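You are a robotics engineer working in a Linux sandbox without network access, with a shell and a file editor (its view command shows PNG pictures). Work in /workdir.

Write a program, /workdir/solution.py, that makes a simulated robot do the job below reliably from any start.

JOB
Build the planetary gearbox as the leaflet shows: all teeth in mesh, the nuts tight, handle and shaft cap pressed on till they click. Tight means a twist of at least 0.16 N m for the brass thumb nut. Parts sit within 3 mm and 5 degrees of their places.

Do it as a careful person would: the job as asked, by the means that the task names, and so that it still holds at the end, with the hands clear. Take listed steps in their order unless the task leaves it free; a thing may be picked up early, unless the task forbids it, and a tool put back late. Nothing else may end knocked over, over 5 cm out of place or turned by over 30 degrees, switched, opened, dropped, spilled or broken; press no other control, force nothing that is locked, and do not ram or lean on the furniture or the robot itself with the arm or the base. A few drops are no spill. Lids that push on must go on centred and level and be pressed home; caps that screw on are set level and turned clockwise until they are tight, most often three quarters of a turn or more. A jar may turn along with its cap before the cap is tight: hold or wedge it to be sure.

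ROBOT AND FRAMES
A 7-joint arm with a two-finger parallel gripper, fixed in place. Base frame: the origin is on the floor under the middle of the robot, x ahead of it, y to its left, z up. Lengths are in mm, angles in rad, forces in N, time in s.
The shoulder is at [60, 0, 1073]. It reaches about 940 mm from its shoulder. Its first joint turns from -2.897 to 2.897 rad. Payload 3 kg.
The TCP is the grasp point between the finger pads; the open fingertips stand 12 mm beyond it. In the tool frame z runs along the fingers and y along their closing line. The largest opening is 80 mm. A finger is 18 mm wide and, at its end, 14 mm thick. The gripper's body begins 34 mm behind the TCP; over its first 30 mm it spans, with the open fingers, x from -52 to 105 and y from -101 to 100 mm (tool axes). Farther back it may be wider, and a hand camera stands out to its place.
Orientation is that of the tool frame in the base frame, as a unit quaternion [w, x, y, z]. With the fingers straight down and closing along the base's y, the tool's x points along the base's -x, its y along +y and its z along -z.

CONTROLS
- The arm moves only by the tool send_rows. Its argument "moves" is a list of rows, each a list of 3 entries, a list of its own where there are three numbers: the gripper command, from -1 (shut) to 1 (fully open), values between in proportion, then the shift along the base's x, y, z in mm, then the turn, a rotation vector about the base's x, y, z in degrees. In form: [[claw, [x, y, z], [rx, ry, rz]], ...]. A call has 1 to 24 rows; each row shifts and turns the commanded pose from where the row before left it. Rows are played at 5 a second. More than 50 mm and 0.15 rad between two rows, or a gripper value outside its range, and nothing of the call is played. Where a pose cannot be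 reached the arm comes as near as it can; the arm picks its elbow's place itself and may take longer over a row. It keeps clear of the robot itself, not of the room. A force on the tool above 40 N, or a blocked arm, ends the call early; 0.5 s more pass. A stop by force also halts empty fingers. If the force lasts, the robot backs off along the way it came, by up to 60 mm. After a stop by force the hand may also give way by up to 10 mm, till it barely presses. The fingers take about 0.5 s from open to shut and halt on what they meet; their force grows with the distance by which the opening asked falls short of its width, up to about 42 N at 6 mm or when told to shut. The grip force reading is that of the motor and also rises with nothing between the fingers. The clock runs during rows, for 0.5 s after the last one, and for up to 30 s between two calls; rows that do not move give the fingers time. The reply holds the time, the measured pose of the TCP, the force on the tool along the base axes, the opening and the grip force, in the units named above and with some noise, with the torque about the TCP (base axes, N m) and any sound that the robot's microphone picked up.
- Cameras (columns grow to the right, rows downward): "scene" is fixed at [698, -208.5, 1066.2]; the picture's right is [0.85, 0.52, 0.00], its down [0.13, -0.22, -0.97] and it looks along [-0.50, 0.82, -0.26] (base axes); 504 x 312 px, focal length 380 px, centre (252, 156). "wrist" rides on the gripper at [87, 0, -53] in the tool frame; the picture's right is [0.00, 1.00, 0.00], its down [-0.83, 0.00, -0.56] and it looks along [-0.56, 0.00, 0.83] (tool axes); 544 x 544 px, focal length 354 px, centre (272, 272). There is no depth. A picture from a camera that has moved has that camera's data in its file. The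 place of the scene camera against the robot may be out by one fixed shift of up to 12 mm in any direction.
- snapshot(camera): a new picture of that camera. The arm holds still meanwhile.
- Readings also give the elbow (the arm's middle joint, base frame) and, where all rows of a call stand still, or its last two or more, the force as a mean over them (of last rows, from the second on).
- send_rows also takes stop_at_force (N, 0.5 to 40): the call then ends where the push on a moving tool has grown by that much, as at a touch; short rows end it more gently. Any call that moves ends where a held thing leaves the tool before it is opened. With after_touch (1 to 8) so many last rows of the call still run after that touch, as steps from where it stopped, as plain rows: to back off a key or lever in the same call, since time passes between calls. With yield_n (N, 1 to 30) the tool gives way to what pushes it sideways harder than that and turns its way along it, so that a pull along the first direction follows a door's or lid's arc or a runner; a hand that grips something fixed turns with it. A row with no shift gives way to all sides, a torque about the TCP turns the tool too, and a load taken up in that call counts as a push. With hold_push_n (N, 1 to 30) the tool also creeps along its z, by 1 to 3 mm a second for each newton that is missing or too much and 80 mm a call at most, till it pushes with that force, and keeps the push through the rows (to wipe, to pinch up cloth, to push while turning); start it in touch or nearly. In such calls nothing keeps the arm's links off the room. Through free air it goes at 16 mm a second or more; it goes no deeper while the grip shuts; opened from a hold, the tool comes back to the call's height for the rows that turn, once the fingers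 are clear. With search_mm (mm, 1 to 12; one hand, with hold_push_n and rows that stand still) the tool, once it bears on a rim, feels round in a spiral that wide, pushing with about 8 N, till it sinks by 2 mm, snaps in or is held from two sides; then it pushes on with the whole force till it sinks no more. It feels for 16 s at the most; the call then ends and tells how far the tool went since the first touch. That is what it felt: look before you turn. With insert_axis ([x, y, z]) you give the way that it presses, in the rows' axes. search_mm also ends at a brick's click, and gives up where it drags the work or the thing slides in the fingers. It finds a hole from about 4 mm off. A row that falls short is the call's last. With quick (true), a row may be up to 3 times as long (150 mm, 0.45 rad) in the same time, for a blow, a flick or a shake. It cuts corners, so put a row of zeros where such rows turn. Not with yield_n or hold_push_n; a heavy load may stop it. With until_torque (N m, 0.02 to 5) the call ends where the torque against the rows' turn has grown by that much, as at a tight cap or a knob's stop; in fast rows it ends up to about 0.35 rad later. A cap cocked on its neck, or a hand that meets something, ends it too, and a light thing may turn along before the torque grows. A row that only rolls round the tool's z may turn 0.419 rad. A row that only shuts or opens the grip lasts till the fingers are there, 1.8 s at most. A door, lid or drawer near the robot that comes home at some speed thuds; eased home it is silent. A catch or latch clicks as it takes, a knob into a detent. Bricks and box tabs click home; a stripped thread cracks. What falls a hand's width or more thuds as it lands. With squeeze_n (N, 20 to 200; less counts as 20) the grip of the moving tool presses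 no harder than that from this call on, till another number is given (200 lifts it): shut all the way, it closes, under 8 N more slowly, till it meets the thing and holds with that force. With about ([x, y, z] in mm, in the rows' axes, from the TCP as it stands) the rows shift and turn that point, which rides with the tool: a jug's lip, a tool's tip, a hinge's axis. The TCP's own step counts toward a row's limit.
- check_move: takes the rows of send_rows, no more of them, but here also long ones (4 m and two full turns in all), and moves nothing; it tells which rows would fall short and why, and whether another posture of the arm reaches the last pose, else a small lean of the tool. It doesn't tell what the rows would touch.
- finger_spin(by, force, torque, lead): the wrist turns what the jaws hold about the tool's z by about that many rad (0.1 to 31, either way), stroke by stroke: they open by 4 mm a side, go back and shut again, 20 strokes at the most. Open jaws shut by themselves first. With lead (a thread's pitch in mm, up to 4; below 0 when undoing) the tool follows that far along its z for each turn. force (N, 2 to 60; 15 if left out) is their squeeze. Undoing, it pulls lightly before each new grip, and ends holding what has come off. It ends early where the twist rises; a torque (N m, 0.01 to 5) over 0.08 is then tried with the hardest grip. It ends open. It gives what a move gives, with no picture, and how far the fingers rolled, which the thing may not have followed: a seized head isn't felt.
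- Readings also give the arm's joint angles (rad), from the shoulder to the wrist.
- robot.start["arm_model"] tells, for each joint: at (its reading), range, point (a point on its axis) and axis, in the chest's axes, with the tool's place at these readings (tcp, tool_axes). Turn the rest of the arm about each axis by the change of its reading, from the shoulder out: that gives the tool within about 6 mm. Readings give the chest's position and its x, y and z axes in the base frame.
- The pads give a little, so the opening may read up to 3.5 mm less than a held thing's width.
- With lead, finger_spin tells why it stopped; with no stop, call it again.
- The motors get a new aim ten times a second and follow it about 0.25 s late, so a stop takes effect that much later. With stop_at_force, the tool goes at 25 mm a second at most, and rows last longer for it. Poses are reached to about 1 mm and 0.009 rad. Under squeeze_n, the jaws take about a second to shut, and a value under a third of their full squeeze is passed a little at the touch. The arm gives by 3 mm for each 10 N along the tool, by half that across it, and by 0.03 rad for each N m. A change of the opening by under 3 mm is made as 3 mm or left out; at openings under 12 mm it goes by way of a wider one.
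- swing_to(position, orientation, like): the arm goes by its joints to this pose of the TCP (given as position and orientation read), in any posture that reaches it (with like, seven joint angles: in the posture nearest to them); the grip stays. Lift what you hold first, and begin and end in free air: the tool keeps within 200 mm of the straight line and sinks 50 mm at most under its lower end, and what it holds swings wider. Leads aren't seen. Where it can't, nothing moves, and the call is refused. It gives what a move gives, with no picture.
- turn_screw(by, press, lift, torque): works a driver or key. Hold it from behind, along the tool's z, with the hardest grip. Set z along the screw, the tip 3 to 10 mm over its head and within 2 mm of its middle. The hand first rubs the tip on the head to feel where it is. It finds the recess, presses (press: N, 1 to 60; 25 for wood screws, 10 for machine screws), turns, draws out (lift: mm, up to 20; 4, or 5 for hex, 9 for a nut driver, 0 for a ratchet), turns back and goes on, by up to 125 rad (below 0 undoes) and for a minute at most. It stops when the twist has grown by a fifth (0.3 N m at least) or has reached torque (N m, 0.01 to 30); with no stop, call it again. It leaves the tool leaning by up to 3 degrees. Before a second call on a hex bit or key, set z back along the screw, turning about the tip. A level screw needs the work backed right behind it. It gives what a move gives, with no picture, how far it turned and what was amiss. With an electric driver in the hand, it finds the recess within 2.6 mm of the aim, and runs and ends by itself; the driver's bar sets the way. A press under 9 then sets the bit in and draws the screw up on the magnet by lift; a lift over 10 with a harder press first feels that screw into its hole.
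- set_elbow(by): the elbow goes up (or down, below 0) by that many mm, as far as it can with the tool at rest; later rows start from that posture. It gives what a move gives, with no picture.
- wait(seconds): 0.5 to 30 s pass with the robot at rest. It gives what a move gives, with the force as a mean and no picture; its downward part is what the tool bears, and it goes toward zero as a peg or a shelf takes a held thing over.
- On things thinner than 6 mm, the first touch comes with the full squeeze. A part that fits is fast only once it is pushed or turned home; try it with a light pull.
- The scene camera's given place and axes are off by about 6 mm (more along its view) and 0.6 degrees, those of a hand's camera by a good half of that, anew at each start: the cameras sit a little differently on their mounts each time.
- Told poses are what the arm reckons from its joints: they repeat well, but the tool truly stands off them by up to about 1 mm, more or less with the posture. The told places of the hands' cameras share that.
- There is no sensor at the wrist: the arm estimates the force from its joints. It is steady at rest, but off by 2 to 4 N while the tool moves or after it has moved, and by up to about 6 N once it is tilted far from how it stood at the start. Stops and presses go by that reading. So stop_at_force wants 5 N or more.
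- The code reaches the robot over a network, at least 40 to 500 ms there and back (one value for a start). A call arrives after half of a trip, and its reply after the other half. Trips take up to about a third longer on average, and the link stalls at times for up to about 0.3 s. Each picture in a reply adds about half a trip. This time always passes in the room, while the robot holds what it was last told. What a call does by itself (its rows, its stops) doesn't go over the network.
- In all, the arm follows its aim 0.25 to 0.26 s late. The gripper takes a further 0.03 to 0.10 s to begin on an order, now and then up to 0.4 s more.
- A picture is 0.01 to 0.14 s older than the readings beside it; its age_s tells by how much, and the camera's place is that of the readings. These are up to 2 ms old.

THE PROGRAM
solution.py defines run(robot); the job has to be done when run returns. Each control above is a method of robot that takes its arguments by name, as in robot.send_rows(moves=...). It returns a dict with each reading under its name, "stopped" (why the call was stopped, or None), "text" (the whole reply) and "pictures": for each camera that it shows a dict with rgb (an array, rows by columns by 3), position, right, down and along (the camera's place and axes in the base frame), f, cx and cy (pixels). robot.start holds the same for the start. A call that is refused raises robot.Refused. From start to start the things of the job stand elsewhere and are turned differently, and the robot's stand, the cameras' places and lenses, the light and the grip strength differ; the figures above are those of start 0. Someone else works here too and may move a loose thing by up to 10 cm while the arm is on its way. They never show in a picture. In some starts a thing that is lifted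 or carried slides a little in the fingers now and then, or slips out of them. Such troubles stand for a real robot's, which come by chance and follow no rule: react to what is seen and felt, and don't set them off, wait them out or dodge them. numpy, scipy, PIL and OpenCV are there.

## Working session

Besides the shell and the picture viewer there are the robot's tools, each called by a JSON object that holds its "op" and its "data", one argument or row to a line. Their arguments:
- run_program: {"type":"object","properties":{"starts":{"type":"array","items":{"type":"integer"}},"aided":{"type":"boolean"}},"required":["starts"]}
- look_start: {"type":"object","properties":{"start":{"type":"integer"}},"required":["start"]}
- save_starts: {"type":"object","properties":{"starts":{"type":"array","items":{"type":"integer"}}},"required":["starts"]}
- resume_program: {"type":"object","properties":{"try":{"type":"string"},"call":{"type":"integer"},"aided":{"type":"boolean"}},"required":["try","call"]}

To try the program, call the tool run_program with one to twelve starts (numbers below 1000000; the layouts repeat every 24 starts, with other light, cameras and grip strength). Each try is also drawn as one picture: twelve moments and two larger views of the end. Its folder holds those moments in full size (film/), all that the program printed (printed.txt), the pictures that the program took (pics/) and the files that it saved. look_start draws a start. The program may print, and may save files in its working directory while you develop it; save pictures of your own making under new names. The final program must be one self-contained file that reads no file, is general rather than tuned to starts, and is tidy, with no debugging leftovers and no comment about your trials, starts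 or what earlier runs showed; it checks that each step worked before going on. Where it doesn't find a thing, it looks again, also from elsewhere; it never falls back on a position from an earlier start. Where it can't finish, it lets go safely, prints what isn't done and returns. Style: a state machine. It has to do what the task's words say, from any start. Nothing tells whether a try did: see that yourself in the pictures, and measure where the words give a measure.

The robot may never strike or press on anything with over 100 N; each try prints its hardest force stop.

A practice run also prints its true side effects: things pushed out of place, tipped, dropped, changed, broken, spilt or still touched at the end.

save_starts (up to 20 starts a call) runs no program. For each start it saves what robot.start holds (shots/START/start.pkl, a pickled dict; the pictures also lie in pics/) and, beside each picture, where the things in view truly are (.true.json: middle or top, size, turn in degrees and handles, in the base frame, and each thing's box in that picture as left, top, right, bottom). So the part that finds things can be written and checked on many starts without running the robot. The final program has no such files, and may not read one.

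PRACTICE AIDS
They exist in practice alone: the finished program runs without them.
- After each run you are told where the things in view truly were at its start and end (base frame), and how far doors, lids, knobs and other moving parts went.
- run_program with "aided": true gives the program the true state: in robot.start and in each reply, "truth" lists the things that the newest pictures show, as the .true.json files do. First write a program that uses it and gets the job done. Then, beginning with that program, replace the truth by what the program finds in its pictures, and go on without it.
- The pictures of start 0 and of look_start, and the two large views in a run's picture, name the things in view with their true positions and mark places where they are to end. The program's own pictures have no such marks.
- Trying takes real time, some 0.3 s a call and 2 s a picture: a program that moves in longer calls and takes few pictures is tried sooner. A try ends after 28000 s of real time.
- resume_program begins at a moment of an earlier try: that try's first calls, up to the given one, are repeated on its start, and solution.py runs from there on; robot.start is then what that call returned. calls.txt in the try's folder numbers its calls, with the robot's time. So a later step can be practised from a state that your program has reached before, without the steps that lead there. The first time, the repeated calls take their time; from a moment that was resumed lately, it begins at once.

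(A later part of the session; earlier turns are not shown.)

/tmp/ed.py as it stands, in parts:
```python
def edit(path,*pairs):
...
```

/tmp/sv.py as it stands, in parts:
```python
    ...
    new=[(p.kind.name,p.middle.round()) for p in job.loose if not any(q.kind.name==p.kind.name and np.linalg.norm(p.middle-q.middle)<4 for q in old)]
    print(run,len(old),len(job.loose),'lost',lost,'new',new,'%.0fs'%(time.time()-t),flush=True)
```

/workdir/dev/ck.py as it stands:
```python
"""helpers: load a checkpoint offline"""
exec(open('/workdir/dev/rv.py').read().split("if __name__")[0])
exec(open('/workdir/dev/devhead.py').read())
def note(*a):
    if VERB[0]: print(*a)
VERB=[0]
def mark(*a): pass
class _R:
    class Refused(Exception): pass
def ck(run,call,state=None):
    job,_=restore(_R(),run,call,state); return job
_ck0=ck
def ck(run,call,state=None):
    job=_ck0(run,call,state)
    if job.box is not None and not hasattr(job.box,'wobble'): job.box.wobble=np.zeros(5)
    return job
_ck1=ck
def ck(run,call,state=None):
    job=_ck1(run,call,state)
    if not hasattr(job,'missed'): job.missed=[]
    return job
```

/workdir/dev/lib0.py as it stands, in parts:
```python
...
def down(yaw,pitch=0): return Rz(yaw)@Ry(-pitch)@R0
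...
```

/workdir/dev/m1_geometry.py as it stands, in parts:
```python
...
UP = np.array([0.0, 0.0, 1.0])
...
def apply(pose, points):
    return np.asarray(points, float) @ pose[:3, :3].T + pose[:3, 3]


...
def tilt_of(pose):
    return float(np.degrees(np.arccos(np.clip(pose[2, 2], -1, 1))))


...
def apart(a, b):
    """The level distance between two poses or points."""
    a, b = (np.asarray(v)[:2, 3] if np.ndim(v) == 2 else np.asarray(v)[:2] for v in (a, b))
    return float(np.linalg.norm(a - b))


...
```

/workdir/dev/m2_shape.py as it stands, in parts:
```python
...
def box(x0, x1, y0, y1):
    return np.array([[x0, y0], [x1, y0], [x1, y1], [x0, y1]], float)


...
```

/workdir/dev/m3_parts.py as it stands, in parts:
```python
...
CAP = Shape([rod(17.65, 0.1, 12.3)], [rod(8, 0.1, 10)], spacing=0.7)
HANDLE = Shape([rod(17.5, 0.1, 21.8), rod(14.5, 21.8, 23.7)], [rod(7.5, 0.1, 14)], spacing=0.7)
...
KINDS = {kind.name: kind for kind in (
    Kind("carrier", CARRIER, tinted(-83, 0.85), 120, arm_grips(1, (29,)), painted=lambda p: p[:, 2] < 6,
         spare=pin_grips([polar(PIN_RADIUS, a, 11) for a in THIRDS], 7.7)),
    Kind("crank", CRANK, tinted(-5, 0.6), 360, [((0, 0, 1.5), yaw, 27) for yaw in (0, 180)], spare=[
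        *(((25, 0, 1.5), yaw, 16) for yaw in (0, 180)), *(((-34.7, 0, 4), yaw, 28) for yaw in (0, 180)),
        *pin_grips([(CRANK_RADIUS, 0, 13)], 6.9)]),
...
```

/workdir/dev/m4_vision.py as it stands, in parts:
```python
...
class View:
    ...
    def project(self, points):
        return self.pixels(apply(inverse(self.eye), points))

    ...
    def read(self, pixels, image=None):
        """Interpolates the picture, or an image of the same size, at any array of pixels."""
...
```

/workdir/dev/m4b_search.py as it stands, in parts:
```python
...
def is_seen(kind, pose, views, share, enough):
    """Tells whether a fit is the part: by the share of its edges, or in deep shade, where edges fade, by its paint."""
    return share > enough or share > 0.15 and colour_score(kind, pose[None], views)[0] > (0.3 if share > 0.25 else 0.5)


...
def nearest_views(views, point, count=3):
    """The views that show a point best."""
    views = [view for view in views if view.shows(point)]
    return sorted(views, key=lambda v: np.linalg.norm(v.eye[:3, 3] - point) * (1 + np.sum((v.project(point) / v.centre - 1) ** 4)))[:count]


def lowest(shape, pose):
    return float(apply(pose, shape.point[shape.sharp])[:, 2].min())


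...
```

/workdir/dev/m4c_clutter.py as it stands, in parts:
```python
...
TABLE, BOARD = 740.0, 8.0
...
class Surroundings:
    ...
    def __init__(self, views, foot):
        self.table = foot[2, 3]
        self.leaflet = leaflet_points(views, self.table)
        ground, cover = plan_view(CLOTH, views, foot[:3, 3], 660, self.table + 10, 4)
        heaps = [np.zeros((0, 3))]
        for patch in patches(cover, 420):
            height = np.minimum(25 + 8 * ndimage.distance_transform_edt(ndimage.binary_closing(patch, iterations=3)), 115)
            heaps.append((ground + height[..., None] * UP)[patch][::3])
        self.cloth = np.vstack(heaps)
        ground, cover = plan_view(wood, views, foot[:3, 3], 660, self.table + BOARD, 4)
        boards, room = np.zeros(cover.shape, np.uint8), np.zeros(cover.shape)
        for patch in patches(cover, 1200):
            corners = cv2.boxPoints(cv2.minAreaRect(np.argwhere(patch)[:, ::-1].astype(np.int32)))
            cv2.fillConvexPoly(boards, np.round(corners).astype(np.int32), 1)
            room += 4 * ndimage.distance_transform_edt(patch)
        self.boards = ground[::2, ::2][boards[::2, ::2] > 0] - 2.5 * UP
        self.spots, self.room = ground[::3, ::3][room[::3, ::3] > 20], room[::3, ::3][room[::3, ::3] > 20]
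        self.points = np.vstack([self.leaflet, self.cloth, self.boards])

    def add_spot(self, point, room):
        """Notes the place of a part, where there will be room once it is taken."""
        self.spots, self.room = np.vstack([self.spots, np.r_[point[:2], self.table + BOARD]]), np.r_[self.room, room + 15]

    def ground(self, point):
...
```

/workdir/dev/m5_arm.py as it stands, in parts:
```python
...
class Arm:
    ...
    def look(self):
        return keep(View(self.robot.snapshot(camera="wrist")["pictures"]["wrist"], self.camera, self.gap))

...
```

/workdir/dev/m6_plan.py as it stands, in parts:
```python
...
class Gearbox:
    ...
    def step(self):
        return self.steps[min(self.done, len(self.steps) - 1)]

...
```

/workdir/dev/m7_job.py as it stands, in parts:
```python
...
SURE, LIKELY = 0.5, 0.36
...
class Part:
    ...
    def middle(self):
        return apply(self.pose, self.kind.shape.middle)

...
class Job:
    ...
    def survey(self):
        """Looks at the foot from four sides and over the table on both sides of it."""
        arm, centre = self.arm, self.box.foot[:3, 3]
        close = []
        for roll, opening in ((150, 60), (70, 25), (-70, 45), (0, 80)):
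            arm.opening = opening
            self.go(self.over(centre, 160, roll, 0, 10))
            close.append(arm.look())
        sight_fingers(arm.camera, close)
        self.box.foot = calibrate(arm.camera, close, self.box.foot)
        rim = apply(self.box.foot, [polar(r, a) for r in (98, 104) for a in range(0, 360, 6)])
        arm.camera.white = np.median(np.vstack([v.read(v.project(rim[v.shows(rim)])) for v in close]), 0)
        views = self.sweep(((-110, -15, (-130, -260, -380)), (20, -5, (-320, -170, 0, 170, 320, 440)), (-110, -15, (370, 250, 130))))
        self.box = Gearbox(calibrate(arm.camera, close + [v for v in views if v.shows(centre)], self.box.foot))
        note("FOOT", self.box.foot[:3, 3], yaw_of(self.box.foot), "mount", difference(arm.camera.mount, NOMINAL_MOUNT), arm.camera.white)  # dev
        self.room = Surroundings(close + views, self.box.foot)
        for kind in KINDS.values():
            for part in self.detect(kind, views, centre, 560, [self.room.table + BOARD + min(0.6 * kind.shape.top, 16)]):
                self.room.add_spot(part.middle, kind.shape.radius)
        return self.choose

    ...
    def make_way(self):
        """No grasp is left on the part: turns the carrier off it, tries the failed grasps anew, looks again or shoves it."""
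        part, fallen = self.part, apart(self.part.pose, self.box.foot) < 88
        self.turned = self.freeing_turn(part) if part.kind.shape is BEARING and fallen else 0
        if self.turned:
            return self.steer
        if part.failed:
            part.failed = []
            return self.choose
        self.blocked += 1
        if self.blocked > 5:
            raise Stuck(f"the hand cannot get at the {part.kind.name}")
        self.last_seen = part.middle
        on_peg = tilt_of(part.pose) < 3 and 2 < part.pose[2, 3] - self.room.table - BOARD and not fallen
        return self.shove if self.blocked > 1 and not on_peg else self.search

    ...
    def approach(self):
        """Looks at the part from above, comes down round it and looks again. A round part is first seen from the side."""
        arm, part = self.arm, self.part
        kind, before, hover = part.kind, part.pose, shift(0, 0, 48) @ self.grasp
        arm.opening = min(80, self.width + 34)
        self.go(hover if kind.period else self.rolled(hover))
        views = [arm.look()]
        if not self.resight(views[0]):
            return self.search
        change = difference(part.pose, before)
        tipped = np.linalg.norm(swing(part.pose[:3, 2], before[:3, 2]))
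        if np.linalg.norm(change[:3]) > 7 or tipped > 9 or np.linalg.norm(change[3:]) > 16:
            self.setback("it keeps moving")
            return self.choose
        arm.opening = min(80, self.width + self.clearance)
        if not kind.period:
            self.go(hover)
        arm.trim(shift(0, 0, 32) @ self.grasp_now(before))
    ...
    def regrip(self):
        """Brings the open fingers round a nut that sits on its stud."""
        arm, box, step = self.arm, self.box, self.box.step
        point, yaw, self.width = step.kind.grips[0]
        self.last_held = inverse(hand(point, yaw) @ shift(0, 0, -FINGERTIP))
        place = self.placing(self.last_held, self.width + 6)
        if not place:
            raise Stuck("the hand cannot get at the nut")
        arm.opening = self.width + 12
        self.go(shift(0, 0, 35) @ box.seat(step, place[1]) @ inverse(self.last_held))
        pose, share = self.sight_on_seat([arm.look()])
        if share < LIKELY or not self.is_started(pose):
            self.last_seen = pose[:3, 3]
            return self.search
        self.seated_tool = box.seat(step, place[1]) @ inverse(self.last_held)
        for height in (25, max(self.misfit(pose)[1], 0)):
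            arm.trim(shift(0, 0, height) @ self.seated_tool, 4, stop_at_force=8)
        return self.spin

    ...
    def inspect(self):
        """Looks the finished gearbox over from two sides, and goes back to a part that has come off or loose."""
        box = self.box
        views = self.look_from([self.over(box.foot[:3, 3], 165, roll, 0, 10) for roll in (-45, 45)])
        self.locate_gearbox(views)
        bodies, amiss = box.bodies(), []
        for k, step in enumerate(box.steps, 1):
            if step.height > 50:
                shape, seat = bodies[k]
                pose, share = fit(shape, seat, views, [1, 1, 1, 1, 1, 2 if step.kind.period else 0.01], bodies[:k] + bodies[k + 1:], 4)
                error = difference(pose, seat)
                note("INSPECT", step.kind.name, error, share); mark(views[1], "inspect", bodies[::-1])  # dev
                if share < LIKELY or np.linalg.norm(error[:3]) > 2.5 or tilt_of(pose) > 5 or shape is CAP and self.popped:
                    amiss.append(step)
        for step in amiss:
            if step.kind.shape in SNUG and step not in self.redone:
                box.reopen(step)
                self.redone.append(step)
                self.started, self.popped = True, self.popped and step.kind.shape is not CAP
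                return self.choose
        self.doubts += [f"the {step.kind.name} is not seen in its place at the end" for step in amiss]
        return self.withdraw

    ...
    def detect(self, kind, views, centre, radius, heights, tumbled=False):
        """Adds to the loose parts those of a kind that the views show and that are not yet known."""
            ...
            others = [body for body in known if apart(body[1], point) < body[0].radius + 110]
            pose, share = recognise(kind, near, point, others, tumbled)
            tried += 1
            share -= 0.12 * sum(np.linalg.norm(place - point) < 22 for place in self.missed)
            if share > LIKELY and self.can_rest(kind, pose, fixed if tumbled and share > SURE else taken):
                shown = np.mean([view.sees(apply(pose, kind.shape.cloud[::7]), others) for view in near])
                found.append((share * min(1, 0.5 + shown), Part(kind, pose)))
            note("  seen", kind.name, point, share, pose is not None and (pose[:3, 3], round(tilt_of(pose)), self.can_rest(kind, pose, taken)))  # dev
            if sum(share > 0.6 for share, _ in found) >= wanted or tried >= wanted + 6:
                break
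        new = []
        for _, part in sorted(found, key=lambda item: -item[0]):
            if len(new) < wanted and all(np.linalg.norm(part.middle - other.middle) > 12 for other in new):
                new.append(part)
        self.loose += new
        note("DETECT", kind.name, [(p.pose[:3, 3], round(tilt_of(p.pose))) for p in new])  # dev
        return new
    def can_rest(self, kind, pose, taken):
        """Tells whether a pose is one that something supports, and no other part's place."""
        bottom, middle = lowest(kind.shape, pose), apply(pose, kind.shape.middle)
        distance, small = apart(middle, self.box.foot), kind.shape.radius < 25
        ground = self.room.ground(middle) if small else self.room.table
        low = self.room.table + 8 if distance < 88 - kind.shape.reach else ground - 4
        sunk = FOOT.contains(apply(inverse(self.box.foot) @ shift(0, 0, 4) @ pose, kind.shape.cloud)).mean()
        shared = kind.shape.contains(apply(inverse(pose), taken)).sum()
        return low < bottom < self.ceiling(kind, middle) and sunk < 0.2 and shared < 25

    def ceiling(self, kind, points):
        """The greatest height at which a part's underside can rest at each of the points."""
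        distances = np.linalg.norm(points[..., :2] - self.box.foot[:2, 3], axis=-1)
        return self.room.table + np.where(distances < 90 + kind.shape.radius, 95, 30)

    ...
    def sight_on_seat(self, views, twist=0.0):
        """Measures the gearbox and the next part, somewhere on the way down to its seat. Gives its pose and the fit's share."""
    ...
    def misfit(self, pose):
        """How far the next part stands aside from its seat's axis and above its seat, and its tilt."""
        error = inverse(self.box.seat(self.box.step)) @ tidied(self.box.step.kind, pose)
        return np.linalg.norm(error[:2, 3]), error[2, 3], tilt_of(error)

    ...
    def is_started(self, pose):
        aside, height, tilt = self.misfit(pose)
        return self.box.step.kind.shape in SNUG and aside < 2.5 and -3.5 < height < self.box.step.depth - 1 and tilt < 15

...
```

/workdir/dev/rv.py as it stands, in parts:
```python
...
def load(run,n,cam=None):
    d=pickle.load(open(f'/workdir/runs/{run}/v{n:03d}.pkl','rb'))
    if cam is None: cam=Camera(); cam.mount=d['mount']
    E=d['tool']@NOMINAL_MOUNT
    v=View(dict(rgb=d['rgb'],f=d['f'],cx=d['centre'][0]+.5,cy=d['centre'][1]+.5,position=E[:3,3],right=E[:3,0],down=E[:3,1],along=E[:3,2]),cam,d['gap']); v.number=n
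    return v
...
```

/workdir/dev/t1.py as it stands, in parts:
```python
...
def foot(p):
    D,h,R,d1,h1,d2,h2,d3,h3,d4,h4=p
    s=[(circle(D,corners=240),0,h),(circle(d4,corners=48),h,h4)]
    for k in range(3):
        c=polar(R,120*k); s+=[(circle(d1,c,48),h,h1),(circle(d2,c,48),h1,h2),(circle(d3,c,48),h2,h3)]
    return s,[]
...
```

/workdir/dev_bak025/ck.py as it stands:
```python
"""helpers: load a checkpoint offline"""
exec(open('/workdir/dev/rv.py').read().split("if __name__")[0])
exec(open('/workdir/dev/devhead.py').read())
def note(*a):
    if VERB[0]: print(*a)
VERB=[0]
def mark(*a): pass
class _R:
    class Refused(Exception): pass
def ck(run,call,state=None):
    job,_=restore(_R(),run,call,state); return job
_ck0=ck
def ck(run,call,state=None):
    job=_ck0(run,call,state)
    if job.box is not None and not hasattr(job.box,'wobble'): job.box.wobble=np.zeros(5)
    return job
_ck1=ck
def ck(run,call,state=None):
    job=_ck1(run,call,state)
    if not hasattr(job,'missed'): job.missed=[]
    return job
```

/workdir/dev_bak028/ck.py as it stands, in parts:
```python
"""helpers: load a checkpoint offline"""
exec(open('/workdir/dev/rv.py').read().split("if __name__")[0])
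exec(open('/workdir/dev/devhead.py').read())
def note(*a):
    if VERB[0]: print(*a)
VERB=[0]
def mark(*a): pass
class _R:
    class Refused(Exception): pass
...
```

```bash
cd /workdir && cat > /tmp/sv2.py <<'EOF'
exec(open('/workdir/dev/ck.py').read())
for run,name in (('025_start53','handle'),('025_start34','handle'),('029_start72','nut')):
    L=open('/workdir/runs/'+run+'/log.txt').read().split('\n')
    S=[(i,l.split()[1],int(l.split()[-1])) for i,l in enumerate(L) if l.startswith('=====')]
    k=next(k for k,s in enumerate(S) if s[1]=='survey')
    vs=[int(l.split()[1]) for l in L[S[k][0]:S[k+1][0]] if l.startswith('VIEW')][4:]
    job=ck(run,S[k+1][2],S[k+1][1])
    print(run,[(p.middle.round(1),round(tilt_of(p.pose))) for p in job.loose if p.kind.name==name])
    job.loose=[p for p in job.loose if p.kind.name!=name]
    views=[load(run,n,job.arm.camera) for n in vs]; centre=job.box.foot[:3,3]; kind=KINDS[name]
    VERB[0]=1
    job.detect(kind, views, centre, 560, [job.room.table + BOARD + min(0.6 * kind.shape.top, 16)])
    VERB[0]=0
    print([l for l in L if l.startswith('DOWN')][-2:])
EOF
OMP_NUM_THREADS=1 python /tmp/sv2.py; cat dev/m4_vision.py | sed -n 1,140p
```

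```text
025_start53 [(array([387.3, 377.4, 757.6]), 90)]
  seen handle [604.12 349.11 762.56] 0.5412984140273903 (array([604.53, 348.47, 736.72]), 0, np.False_)
  seen handle [390.12 379.11 762.56] 0.596831084606455 (array([377.58, 371.1 , 745.65]), 90, np.True_)
  seen handle [128.12 393.11 762.56] 0.0 False
  seen handle [-43.88 849.11 762.56] 0.22556045540446854 (array([-42.87, 846.46, 758.02]), 0, np.True_)
  seen handle [-139.88  695.11  762.56] 0.26138617812736836 (array([-159.1 ,  693.94,  741.29]), 54, np.False_)
  seen handle [ 44.12 399.11 762.56] 0.0 False
  seen handle [ 90.12 793.11 762.56] 0.49440340003885425 (array([ 91.42, 823.97, 748.16]), 63, np.False_)
DETECT handle [(array([377.58, 371.1 , 745.65]), 90)]
['DOWN [ 0.98  0.6  -2.15  3.52 -2.27 -0.35] 0.5728136577906314 [380.13 367.24 757.18]', 'DOWN [ 1.91  1.48  0.45  0.12  0.13 -0.  ] 0.63814481104082 [501.02 373.16 748.79]']
025_start34 [(array([455. , 428.7, 758.2]), 90)]
  seen handle [567.28 383.59 762.08] 0.6193100717341149 (array([569.16, 384.24, 748.58]), 16, np.True_)
DETECT handle [(array([569.16, 384.24, 748.58]), 16)]
['DOWN [-0.92 -0.88 -1.38 -3.07 -4.25 -0.11] 0.632219745335543 [454.48 440.66 756.93]', 'DOWN [ 3.26  2.58  0.34 -0.14  0.14  0.  ] 0.6272636282419799 [505.3  350.34 748.2 ]']
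029_start72 [(array([429.6, 302. , 753.7]), 0), (array([467.2, 209.3, 754.5]), 0), (array([327. , 391.9, 749.4]), 0)]
  seen nut [468.4  208.62 754.83] 0.7389806778580981 (array([467.15, 209.34, 748.08]), 0, np.True_)
  seen nut [328.4  388.62 754.83] 0.6428233646746767 (array([328.87, 390.42, 747.96]), 0, np.True_)
  seen nut [430.4  300.62 754.83] 0.7439105901429048 (array([429.65, 301.99, 747.22]), 0, np.True_)
DETECT nut [(array([429.65, 301.99, 747.22]), 0), (array([467.15, 209.34, 748.08]), 0), (array([328.87, 390.42, 747.96]), 0)]
['DOWN [-0.04  0.48 -0.52 -0.32  1.77 -0.19] 0.5159313802487665 [431.73 218.64 757.01]', 'DOWN [ 3.5   3.47  0.56 -0.04  0.17  0.  ] 0.6137842757296809 [514.69 360.28 747.71]']


# ----------------------------------------------------------------------------------------------
# Vision: pictures of the hand camera, and poses fitted to the edges in them.
# ----------------------------------------------------------------------------------------------

GAMMA, DARK = 2.2, 3.4
NOMINAL_MOUNT = shift(86.7, 0, -53.4) @ turn("y", -34.2) @ turn("z", 90)


class Camera:
    """Where a camera truly sits on the tool, and the colour that the grey table has in it."""

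    def __init__(self):
        self.mount = NOMINAL_MOUNT.copy()
        self.white = np.full(3, 128.0)


class View:
    """One picture of the hand camera, with the tool's pose, opening and load at that time."""

    def __init__(self, picture, camera, gap):
        self.rgb = np.array(picture["rgb"], np.uint8)
        self.camera, self.gap = camera, gap
        self.focal = picture["f"]
        self.centre = np.array([picture["cx"], picture["cy"]]) - 0.5
        told = shift(picture["position"])
        told[:3, :3] = Rotation.from_matrix(np.c_[picture["right"], picture["down"], picture["along"]]).as_matrix()
        self.tool = told @ inverse(NOMINAL_MOUNT)
        self.free = cv2.erode(255 - self._covered(self.fingers()), np.ones((5, 5), np.uint8), borderValue=0)
        self.load, self.paintable = [], True

    @property
    def eye(self):
        return self.tool @ self.camera.mount

    def pixels(self, local):
        """Projects points that are given in the camera's frame."""
        return self.centre + self.focal * local[..., :2] / np.maximum(local[..., 2:], 1.0)

    def project(self, points):
        return self.pixels(apply(inverse(self.eye), points))

    def rays(self, pixels):
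        flat = (np.asarray(pixels, float) - self.centre) / self.focal
        return unit(np.c_[flat, np.ones(len(flat))] @ self.eye[:3, :3].T)

    def inside(self, pixels, margin=3):
        return np.all((pixels > margin) & (pixels < np.array(self.rgb.shape[1::-1]) - 1 - margin), -1)

    def read(self, pixels, image=None):
        """Interpolates the picture, or an image of the same size, at any array of pixels."""
        image = self.rgb if image is None else image
        flat = np.asarray(pixels, np.float32).reshape(-1, 2)
        count = len(flat)
        flat = np.vstack([flat, np.zeros((1024 - count % 1024, 2), np.float32)]).reshape(-1, 1024, 2)
        values = cv2.remap(image, flat, None, cv2.INTER_LINEAR, borderMode=cv2.BORDER_REPLICATE)
        return values.reshape((-1,) + image.shape[2:])[:count].reshape(np.shape(pixels)[:-1] + image.shape[2:])

    def contrast(self, pixels, normal):
        """How clear a step the picture has at the pixels, along the normals, from 0 to 1."""
        across, down = (self.read(pixels, image) for image in self._slopes())
        wanted = np.sum((across * normal[..., :1] + down * normal[..., 1:]) ** 2, -1)
        total = np.sum(across ** 2 + down ** 2, -1)
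        return wanted ** 2 / ((total + 1e-9) * (total + 0.06 ** 2))

    def _softened(self):
        return cv2.GaussianBlur(self.rgb.astype(np.float32), (0, 0), 0.8)

    @functools.lru_cache(maxsize=4)
    def _slopes(self):
        soft = self._softened()
        scale = 0.5 * (soft + soft.mean(2, keepdims=True)) + 25
        return [cv2.Sobel(soft, cv2.CV_32F, dx, 1 - dx) / 8 / scale for dx in (1, 0)]

    @functools.lru_cache(maxsize=4)
    def light(self):
        """The picture with its values in proportion to the light."""
        return (255 * (np.arange(256, dtype=np.float32) / 255) ** GAMMA)[self.rgb]

    @functools.lru_cache(maxsize=14)
    def _colours(self):
        """Hue, saturation and brightness of each pixel, as against the table."""
        soft = self._softened()
        red, green, blue = np.log(soft / self.camera.white.astype(np.float32) + 0.06).transpose(2, 0, 1)
        brightness = np.minimum(np.maximum(red, np.maximum(green, blue)), 0.8)
        brightness[(soft.min(2) > 225) & (self.camera.white.max() < 200)] = 1
        return np.array([np.degrees(np.arctan2(blue - green, red - green)), np.hypot(blue - green, red - green), brightness], np.float16)

    @functools.lru_cache(maxsize=40)
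    def painted(self, paint):
        """How well each pixel agrees with a paint, from 0 to 255."""
        return (255 * paint(*self._colours().astype(np.float32)) * self.paintable).astype(np.uint8)

    def without(self, body, others):
        """A copy in which no paint is seen on a body, except where the other bodies may stand before it."""
        view = copy.copy(self)
        view.paintable = self._covered([body]) <= self._covered(others)
        return view

    def fingers(self):
        return [] if self.gap is None else [(FINGER, self.tool @ place) for place in finger_places(self.gap)]

    def _covered(self, bodies):
        """A mask of the pixels that the bodies cover, holes and all."""
        mask = np.zeros(self.rgb.shape[:2], np.uint8)
        for shape, pose in bodies:
            for outline, z0, z1, _ in shape.prisms:
                corners = np.vstack([np.c_[outline, np.full(len(outline), z)] for z in (z0, z1)])
                cv2.fillConvexPoly(mask, cv2.convexHull(self.project(apply(pose, corners)).astype(np.int32)), 255)
        return mask

    def shows(self, points):
        """Tells which points are in the picture and not behind the fingers."""
        local = apply(inverse(self.eye), points)
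        return (self.read(self.pixels(local), self.free) > 127) & (local[..., 2] > 20)

    def sees(self, points, bodies):
        """Tells which points (base frame) are in the picture and not hidden by any of the bodies."""
        local = apply(inverse(self.eye), points)
        seen = self.inside(self.pixels(local)) & (local[:, 2] > 20)
        for shape, pose in bodies:
            rays = unit(self.eye[:3, 3] - points[seen]) @ pose[:3, :3]
            seen[seen] = ~shape.meets(apply(inverse(pose), points[seen]), rays)
        return seen


class Outline:
    """Samples of a body's edges in one view, and the steps in the picture that lie near them."""

    STEP = 0.5

    def __init__(self, view, pose, point, tangent, reach):
        self.view, self.point, self.reach = view, point, reach
        self.start = view.project(apply(pose, point))
        along = unit(view.project(apply(pose, point + 0.1 * tangent)) - self.start)
        self.normal = along[:, ::-1] * [1, -1]
        if reach:
            self._find_steps(along)
```

```bash
cd /workdir && grep -n "seen handle\|DETECT handle\|DETECT bearing\|DETECT sleeve" runs/025_start34/log.txt runs/025_start53/log.txt | head -20; cat dev/rv.py; cat > /tmp/sv3.py <<'EOF'
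exec(open('/workdir/dev/ck.py').read())
ims=[]
for run,pts in (('025_start34',[(567,384,758),(455,428,757)]),('025_start53',[(604,349,758),(387,377,757)])):
    L=open('/workdir/runs/'+run+'/log.txt').read().split('\n')
    S=[(i,l.split()[1],int(l.split()[-1])) for i,l in enumerate(L) if l.startswith('=====')]
    k=next(k for k,s in enumerate(S) if s[1]=='survey')
    vs=[int(l.split()[1]) for l in L[S[k][0]:S[k+1][0]] if l.startswith('VIEW')][4:]
    job=ck(run,S[k+1][2],S[k+1][1])
    print([(p.kind.name,p.middle.round()) for p in job.loose if min(apart(p.middle,np.array(q)) for q in pts)<60])
    views=[load(run,n,job.arm.camera) for n in vs]
    for p in pts:
        row=[]
        for v in nearest_views(views,np.array(p,float)):
            c=v.project(np.array(p,float)).astype(int); im=np.pad(v.rgb,((60,60),(60,60),(0,0)))[c[1]:c[1]+120,c[0]:c[0]+120]
            row.append(cv2.resize(im,(300,300),interpolation=cv2.INTER_CUBIC))
        while len(row)<3: row.append(row[0]*0)
        ims.append(np.hstack(row))
from PIL import Image
Image.fromarray(np.vstack(ims)).save('/workdir/pics/a.png')
EOF
python /tmp/sv3.py
```

```text
runs/025_start34/log.txt:80:DETECT bearing [(array([ 98.82, 717.47, 751.99]), 0), (array([ 23.16, 797.35, 752.03]), 0), (array([ 60.93, 757.17, 752.24]), 0)]
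runs/025_start34/log.txt:84:DETECT sleeve [(array([484.97, 213.22, 747.85]), 0), (array([352.34, 402.75, 747.54]), 0), (array([384.05, 419.05, 747.49]), 0)]
runs/025_start34/log.txt:85:  seen handle [567.96 383.18 762.08] 0.6665276624477081 (array([573.13, 387.55, 736.39]), 17, np.False_)
runs/025_start34/log.txt:86:  seen handle [453.96 425.18 762.08] 0.7155630866420786 (array([458.82, 439.94, 758.15]), 90, np.True_)
runs/025_start34/log.txt:87:DETECT handle [(array([458.82, 439.94, 758.15]), 90)]
runs/025_start53/log.txt:80:DETECT bearing [(array([ 92.17, 706.53, 751.69]), 0), (array([ 53.1 , 745.41, 751.7 ]), 0), (array([131.07, 666.96, 752.27]), 0)]
runs/025_start53/log.txt:90:DETECT sleeve [(array([437.6, 415.9, 748.1]), 0), (array([513.49, 399.89, 747.91]), 0), (array([474.91, 207.2 , 748.05]), 0)]
runs/025_start53/log.txt:91:  seen handle [603.42 348.46 762.56] 0.5482357272351631 (array([604.51, 348.49, 736.86]), 0, np.False_)
runs/025_start53/log.txt:92:  seen handle [389.42 378.46 762.56] 0.8105894418672697 (array([377.63, 370.39, 757.57]), 90, np.True_)
runs/025_start53/log.txt:93:DETECT handle [(array([377.63, 370.39, 757.57]), 90)]
"""rv.py RUN tag... : montage of marks (e.g. 017_hover) or plain views (17)"""
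exec(open('/workdir/dev/core.py').read())
def load(run,n,cam=None):
    d=pickle.load(open(f'/workdir/runs/{run}/v{n:03d}.pkl','rb'))
    if cam is None: cam=Camera(); cam.mount=d['mount']
    E=d['tool']@NOMINAL_MOUNT
    v=View(dict(rgb=d['rgb'],f=d['f'],cx=d['centre'][0]+.5,cy=d['centre'][1]+.5,position=E[:3,3],right=E[:3,0],down=E[:3,1],along=E[:3,2]),cam,d['gap']); v.number=n
    return v
def marks(run,n):
    return [(f.split('_')[-1][:-4],)+pickle.load(open(f,'rb')) for f in sorted(glob.glob(f'/workdir/runs/{run}/m{n:03d}_*.pkl'))]
def panel(run,n,size=440,half=None,dots=True):
    v=load(run,n); ms=marks(run,n); pts=[];cols=[];centre=np.array([272,272.]);h=272
    if ms:
        _,_,mount,bodies=ms[-1]; v.camera.mount=mount; bodies=[(globals()[k],p) for k,p in bodies]
        for i,(S,P) in enumerate(bodies):
            if not dots: break
            o=Outline.of(v,S,P,bodies[:i]+bodies[i+1:],reach=3,most=260 if S.radius<30 else 500)
            if len(o.start): m,t=o.match(0*o.start[:,0],.8); pts+=list(o.start); cols+=[(0,255,0) if a>.25 else (255,0,255) for a in t]
        S,P=bodies[-1]; centre=v.project(apply(P,S.middle)); h=half or np.clip(S.radius*7+40,110,272)
        if h>=272: centre=np.array([272,272.])
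    im=draw(v,np.array(pts+[[-99,-99]]),size,half=h,centre=centre,cols=cols+[(0,0,0)])
    cv2.putText(im,f'{n} '+(ms[-1][0] if ms else ''),(4,16),0,.55,(255,255,255),2); return im
if __name__=='__main__':
    run=sys.argv[1]; a=sys.argv[2:]; dots='-n' not in a; half=272 if '-w' in a else None
    ns=[int(x) for x in a if x[0]!='-']
    k=3 if len(ns) in(1,2,3,5,6,9) else 4
    mont([panel(run,n,440 if k==3 else 330,half,dots) for n in ns],min(k,len(ns)))
[('bridge', array([568., 384., 758.])), ('cap', array([417., 391., 755.])), ('handle', array([455., 429., 758.]))]
[('bridge', array([604., 348., 759.])), ('handle', array([387., 377., 758.]))]
```

View /workdir/pics/a.png

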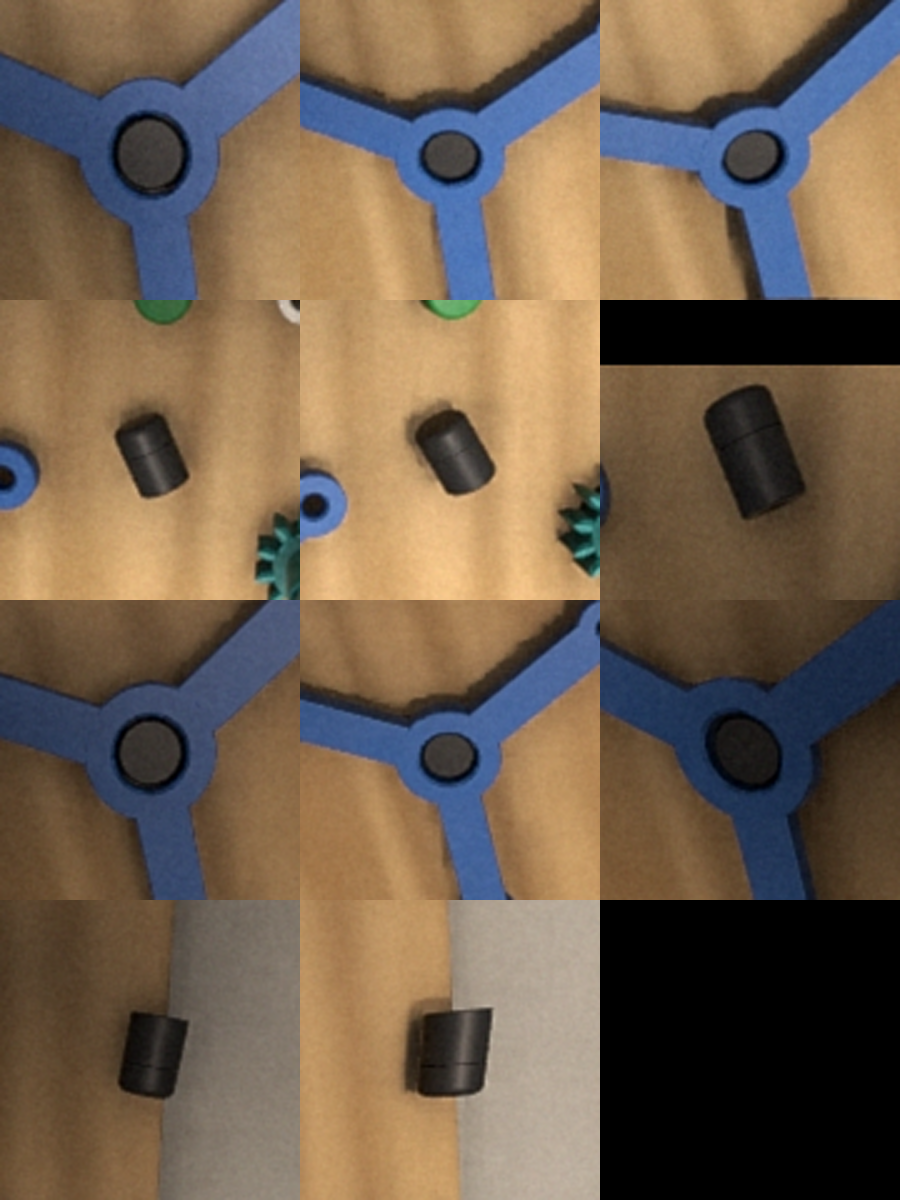

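```bash
cd /workdir && grep -n "=====\|VIEW" runs/029_start83/log.txt | tail -50 | tr '\n' ' '; python dev/rv.py 029_start83 155 156 157 158 159 160 161 162 163 164 165 166 -n -w
```

```text
1930:VIEW 169 1933:VIEW 170 1936:VIEW 171 1939:VIEW 172 1942:VIEW 173 1945:VIEW 174 1948:VIEW 175 1960:VIEW 176 1963:VIEW 177 1966:VIEW 178 1969:VIEW 179 1972:VIEW 180 1975:VIEW 181 1978:VIEW 182 1981:VIEW 183 1984:VIEW 184 1989:VIEW 185 1992:VIEW 186 2002:===== search handle 1283.8 call 776 2006:VIEW 187 2009:VIEW 188 2012:VIEW 189 2023:VIEW 190 2026:VIEW 191 2029:VIEW 192 2041:VIEW 193 2044:VIEW 194 2047:VIEW 195 2050:VIEW 196 2053:VIEW 197 2056:VIEW 198 2059:VIEW 199 2062:VIEW 200 2065:VIEW 201 2068:VIEW 202 2071:VIEW 203 2074:VIEW 204 2086:VIEW 205 2089:VIEW 206 2092:VIEW 207 2095:VIEW 208 2098:VIEW 209 2101:VIEW 210 2104:VIEW 211 2107:VIEW 212 2111:VIEW 213 2116:VIEW 214 2119:VIEW 215 2129:===== withdraw handle 1375.7 call 836 2132:===== report handle 1385.9 call 837 
```

View /workdir/pics/a.png

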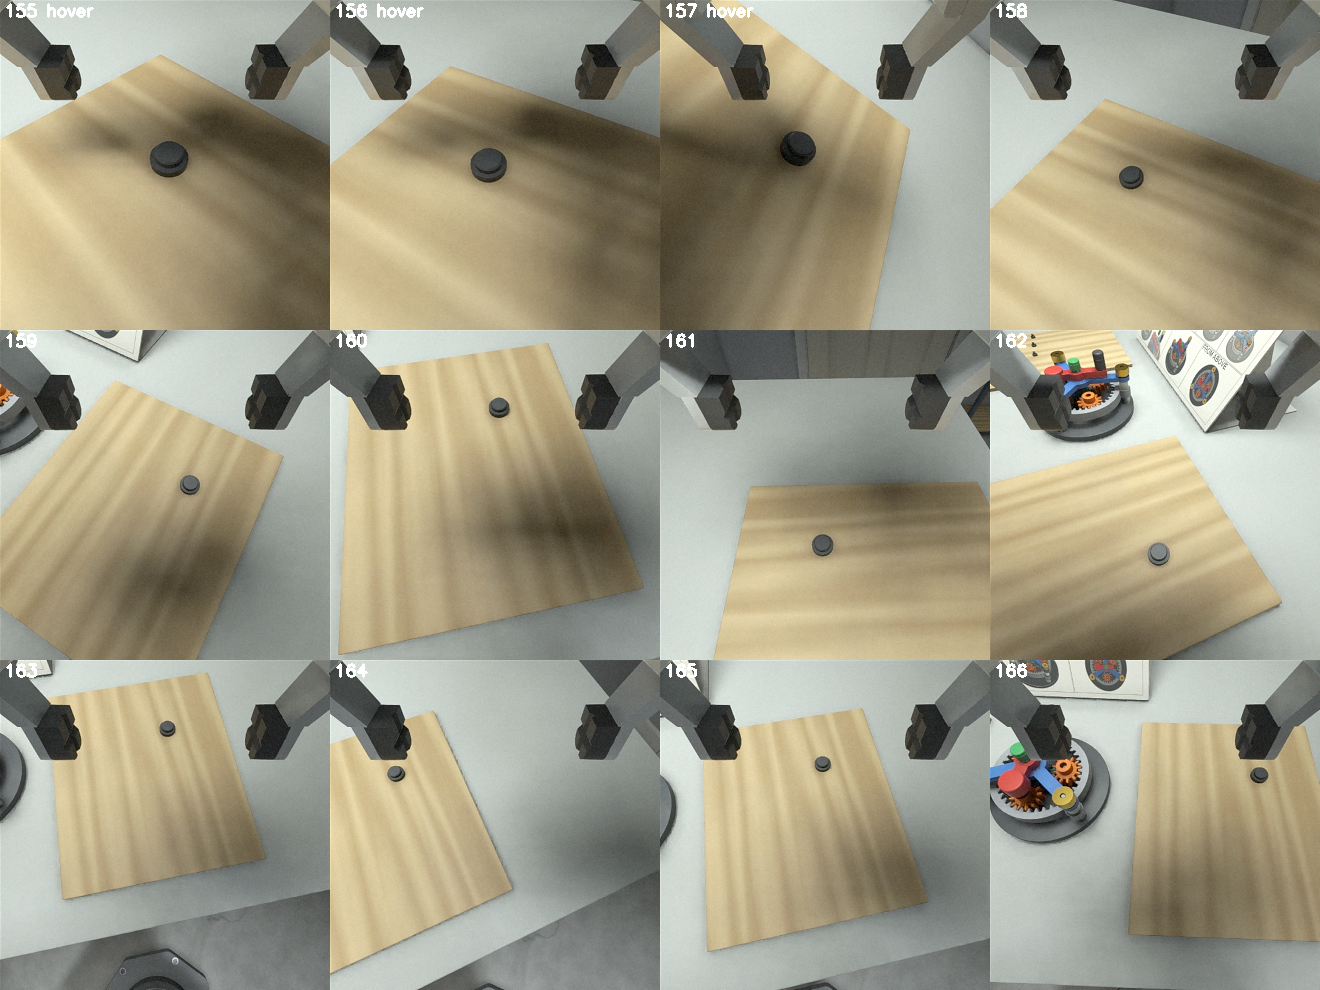

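```bash
cd /workdir && cat > /tmp/sv4.py <<'EOF'
exec(open('/workdir/dev/ck.py').read())
import collections
Z=collections.defaultdict(list)
for d in sorted(glob.glob('/workdir/runs/025_*')+glob.glob('/workdir/runs/029_*')+glob.glob('/workdir/runs/027_*')):
    run=d.split('/')[-1]
    L=open('/workdir/runs/'+run+'/log.txt').read().split('\n')
    S=[(i,l.split()[1],int(l.split()[-1])) for i,l in enumerate(L) if l.startswith('=====')]
    k=next(k for k,s in enumerate(S) if s[1]=='survey')
    job=ck(run,S[k+1][2],S[k+1][1])
    for p in job.loose: Z[p.kind.name].append((lowest(p.kind.shape,p.pose)-job.room.table-BOARD,tilt_of(p.pose)))
for k,v in Z.items():
    v=np.array(v); print(k,np.percentile(v[:,0],[0,10,50,90,100]).round(1),'tilted',(v[:,1]>3).sum(),'of',len(v))
EOF
OMP_NUM_THREADS=1 python /tmp/sv4.py; python dev/rv.py 029_start83 168 169 170 171 172 173 -n -w;  sed -n 1,60p dev/m2_shape.py
```

```text
carrier [-0.3  0.1  0.4  6.1  6.9] tilted 0 of 28
crank [-0.6 -0.4 -0.1  0.3  0.8] tilted 0 of 28
bridge [4.6 5.8 6.3 6.6 7. ] tilted 0 of 28
ring [-0.4 -0.2  0.2  0.6  2.3] tilted 0 of 28
planet [-7.5 -6.4  0.7  1.3  2.2] tilted 11 of 84
sun [-0.   0.5  0.8  1.3  1.4] tilted 0 of 28
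collar [-1.1 -0.1  0.5  0.9  1.6] tilted 0 of 28
cap [-0.4 -0.1  0.4  1.1  1.3] tilted 0 of 28
nut [-4.1 -0.1  0.4  0.8  1.9] tilted 0 of 84
bearing [3.1 3.6 4.2 4.7 6.2] tilted 0 of 84
sleeve [-2.8 -0.6 -0.1  0.4  1.1] tilted 0 of 84
handle [-0.5  0.3  1.   2.1  2.6] tilted 19 of 28


# ----------------------------------------------------------------------------------------------
# Shapes. Every part is a stack of upright prisms, some of them holes.
# ----------------------------------------------------------------------------------------------

def circle(diameter, centre=(0, 0), corners=None):
    corners = corners or int(np.clip(diameter * 3, 48, 240))
    angles = np.arange(corners) * 2 * np.pi / corners
    return np.c_[np.cos(angles), np.sin(angles)] * diameter / 2 + np.asarray(centre)[:2]


def rotated(outline, angle):
    return np.asarray(outline, float) @ turn("z", angle)[:2, :2].T


def box(x0, x1, y0, y1):
    return np.array([[x0, y0], [x1, y0], [x1, y1], [x0, y1]], float)


def toothed(count, flank, phase=0.0):
    """A gear's outline from one flank of a tooth, given as rising (radius, half width) pairs."""
    tooth = [(r, -w) for r, w in flank] + [(r, w) for r, w in flank[::-1]]
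    return np.vstack([rotated(tooth, phase + 360.0 * k / count) for k in range(count)])


class Shape:
    """A rigid body: a map of its columns for solid tests and samples of its edges and faces."""

    CELL = 0.2

    def __init__(self, solids, holes=(), marks=(), spacing=1.0):
        self.prisms = [(o, z0, z1, 1) for o, z0, z1 in solids] + [(o, z0, z1, -1) for o, z0, z1 in holes]
        corners = np.vstack([prism[0] for prism in self.prisms])
        self.origin = corners.min(0) - 1
        self._map_columns(np.ceil((corners.max(0) + 1 - self.origin) / self.CELL).astype(int))
        self.bottom, self.top = min(s[1] for s in solids), max(s[2] for s in solids)
        self.radius = float(np.linalg.norm(corners, axis=1).max())
        self.middle = np.array([0, 0, (self.bottom + self.top) / 2])
        self.reach = float(np.hypot(self.radius, (self.top - self.bottom) / 2))
        self._sample(spacing)
        self.cloud = np.vstack([self.point[self.sharp][::2], self.skin[::7]])
        for outline, z, facing in marks:
            self._paint(np.c_[outline, np.full(len(outline), z)], facing)

    def _map_columns(self, size):
        self.low = np.full(size[::-1], np.inf, np.float32)
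        self.high = -self.low
        for outline, z0, z1, sign in self.prisms:
            mask = np.zeros(self.low.shape, np.uint8)
            cv2.fillPoly(mask, [np.round((outline - self.origin) / self.CELL * 16).astype(np.int32)], 1, shift=4)
            mask = mask > 0
            if sign > 0:
                self.low[mask] = np.minimum(self.low[mask], z0)
                self.high[mask] = np.maximum(self.high[mask], z1)
            else:
                from_below, from_above = mask & (self.low > z0 - 0.01), mask & (self.high < z1 + 0.01)
                self.low[from_below] = z1
                self.high[from_above] = z0
```

View /workdir/pics/a.png

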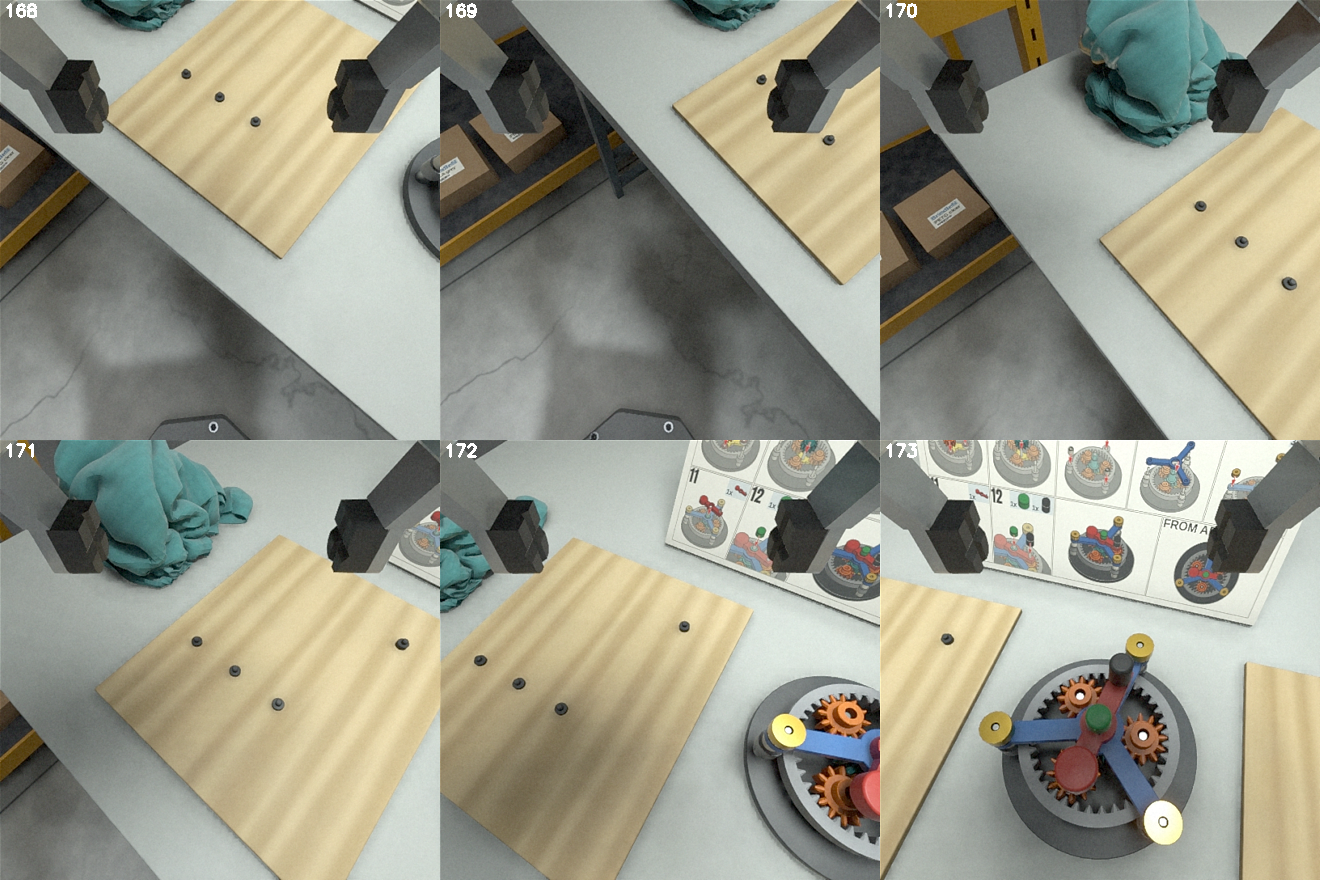

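```bash
cd /workdir && cat > /tmp/e1.py <<'EOF'
exec(open('/workdir/dev/ed.py').read())
edit('m4c_clutter.py',
('''        self.points = np.vstack([self.leaflet, self.cloth, self.boards])

    def add_spot(self, point, room):
        """Notes the place of a part, where there will be room once it is taken."""
        self.spots, self.room = np.vstack([self.spots, np.r_[point[:2], self.table + BOARD]]), np.r_[self.room, room + 15]
''','''        self.points, self.pegs = np.vstack([self.leaflet, self.cloth, self.boards]), np.zeros((0, 3))

    def add_place(self, shape, pose):
        """Notes what a part will leave behind once it is taken: a peg, or room to put things down."""
        if self.is_raised(pose):
            self.pegs = np.vstack([self.pegs, pose[:3, 3]])
            self.points = np.vstack([self.points, pose[:3, 3] + np.outer([0, 3, 6], UP)])
        else:
            self.spots = np.vstack([self.spots, np.r_[apply(pose, shape.middle)[:2], self.table + BOARD]])
            self.room = np.r_[self.room, shape.radius + 15]

    def is_raised(self, pose):
        """Tells whether a part lies level and above the board, as it does on a peg."""
        return tilt_of(pose) < 3 and pose[2, 3] > self.table + BOARD + 2.5

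    def has_peg(self, point):
        return np.linalg.norm(self.pegs[:, :2] - point[:2], axis=1).min(initial=99) < 12
'''))
edit('m7_job.py',
("self.room.add_spot(part.middle, kind.shape.radius)","self.room.add_place(kind.shape, part.pose)"),
('''        on_peg = tilt_of(part.pose) < 3 and 2 < part.pose[2, 3] - self.room.table - BOARD and not fallen
''','''        on_peg = self.room.is_raised(part.pose) and not fallen
'''),
('''        return low < bottom < self.ceiling(kind, middle) and sunk < 0.2 and shared < 25
''','''        is_peg = kind.shape is HANDLE and self.room.has_peg(middle)
        return low < bottom < self.ceiling(kind, middle) and sunk < 0.2 and shared < 25 and not is_peg
'''),
('''            if sum(share > 0.6 for share, _ in found) >= wanted or tried >= wanted + 6:''',
 '''            if sum(share > (0.72 if kind.shape is HANDLE else 0.6) for share, _ in found) >= wanted or tried >= wanted + 6:'''),
# colour as the second vote in the remaining places
('''        pose, share = self.sight_on_seat([arm.look()])
        if share < LIKELY or not self.is_started(pose):''','''        views = [arm.look()]
        pose, share = self.sight_on_seat(views)
        if not is_seen(step.kind, pose, views, share, LIKELY) or not self.is_started(pose):'''),
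('''        pose, share = self.sight_on_seat([arm.look()])
        aside, height, tilt = self.misfit(pose)
        if share < LIKELY - 0.06 or aside > 2.8 or tilt > 20:''','''        views = [arm.look()]
        pose, share = self.sight_on_seat(views)
        aside, height, tilt = self.misfit(pose)
        if not is_seen(step.kind, pose, views, share, LIKELY - 0.06) or aside > 2.8 or tilt > 20:'''),
('''                if share < LIKELY or np.linalg.norm(error[:3]) > 2.5 or tilt_of(pose) > 5 or shape is CAP and self.popped:
                    amiss.append(step)''','''                in_place = np.linalg.norm(error[:3]) <= 2.5 and tilt_of(pose) <= 5
                if not (in_place and is_seen(step.kind, pose, views, share, LIKELY)) or shape is CAP and self.popped:
                    amiss.append(step)'''),
)
EOF
cat dev/ed.py; python /tmp/e1.py; cat >> dev/ck.py <<'EOF'
_ck2=ck
def ck(run,call,state=None):
    job=_ck2(run,call,state)
    if job.room is not None and not hasattr(job.room,'pegs'): job.room.pegs=np.zeros((0,3))
    return job
EOF
sed -i 's/        job.detect(kind, views, centre, 560, \[job.room.table + BOARD + min(0.6 \* kind.shape.top, 16)\])/        for p in job.detect(kind, views, centre, 560, [job.room.table + BOARD + min(0.6 * kind.shape.top, 16)]): job.room.add_place(kind.shape,p.pose)/; s/print(run,len(old)/print(run,len(job.room.pegs),len(old)/' /tmp/sv.py
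export OMP_NUM_THREADS=1; (timeout 560 python /tmp/sv.py 0 > /tmp/sv0.txt 2>&1 & timeout 560 python /tmp/sv.py 1 > /tmp/sv1.txt 2>&1; wait); cat /tmp/sv0.txt /tmp/sv1.txt | sort
```

```text
def edit(path,*pairs):
    path='/workdir/dev/'+path; s=open(path).read()
    for old,new in pairs:
        if isinstance(old,tuple):
            assert s.count(old[0])==1,(path,old[0],s.count(old[0]))
            a=s.index(old[0]); b=s.index(old[1],a+1) if old[1] else len(s); s=s[:a]+new+s[b:]
        else:
            assert s.count(old)==1,(path,old,s.count(old)); s=s.replace(old,new)
    open(path,'w').write(s)
025_start28 4 20 20 lost [] new [] 16s
025_start30 4 20 20 lost [] new [] 14s
025_start31 4 20 20 lost [] new [] 15s
025_start32 4 20 20 lost [] new [] 14s
025_start33 4 20 20 lost [] new [] 18s
025_start34 4 20 20 lost [] new [] 15s
025_start35 4 20 20 lost [] new [] 13s
025_start50 4 20 20 lost [] new [] 15s
025_start51 4 20 20 lost [] new [] 13s
025_start53 5 20 20 lost ['handle'] new [('handle', array([387., 378., 746.]))] 15s
027_start101 5 20 20 lost [] new [] 13s
027_start102 4 20 20 lost [] new [] 14s
027_start104 4 20 20 lost [] new [] 15s
027_start106 4 20 20 lost [] new [] 13s
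027_start107 4 20 20 lost [] new [] 14s
027_start48 4 20 20 lost [] new [] 16s
027_start49 5 20 20 lost [] new [] 12s
027_start99 4 20 20 lost [] new [] 12s
029_start103 4 20 20 lost [] new [] 15s
029_start72 4 20 20 lost ['nut'] new [('nut', array([329., 390., 754.]))] 14s
029_start73 5 20 20 lost [] new [] 13s
029_start75 4 20 20 lost [] new [] 17s
029_start77 5 20 20 lost [] new [] 13s
029_start78 4 20 20 lost [] new [] 13s
029_start80 4 20 20 lost [] new [] 13s
029_start82 4 20 20 lost [] new [] 14s
029_start83 4 20 20 lost [] new [] 16s
029_start98 4 20 20 lost [] new [] 17s
```

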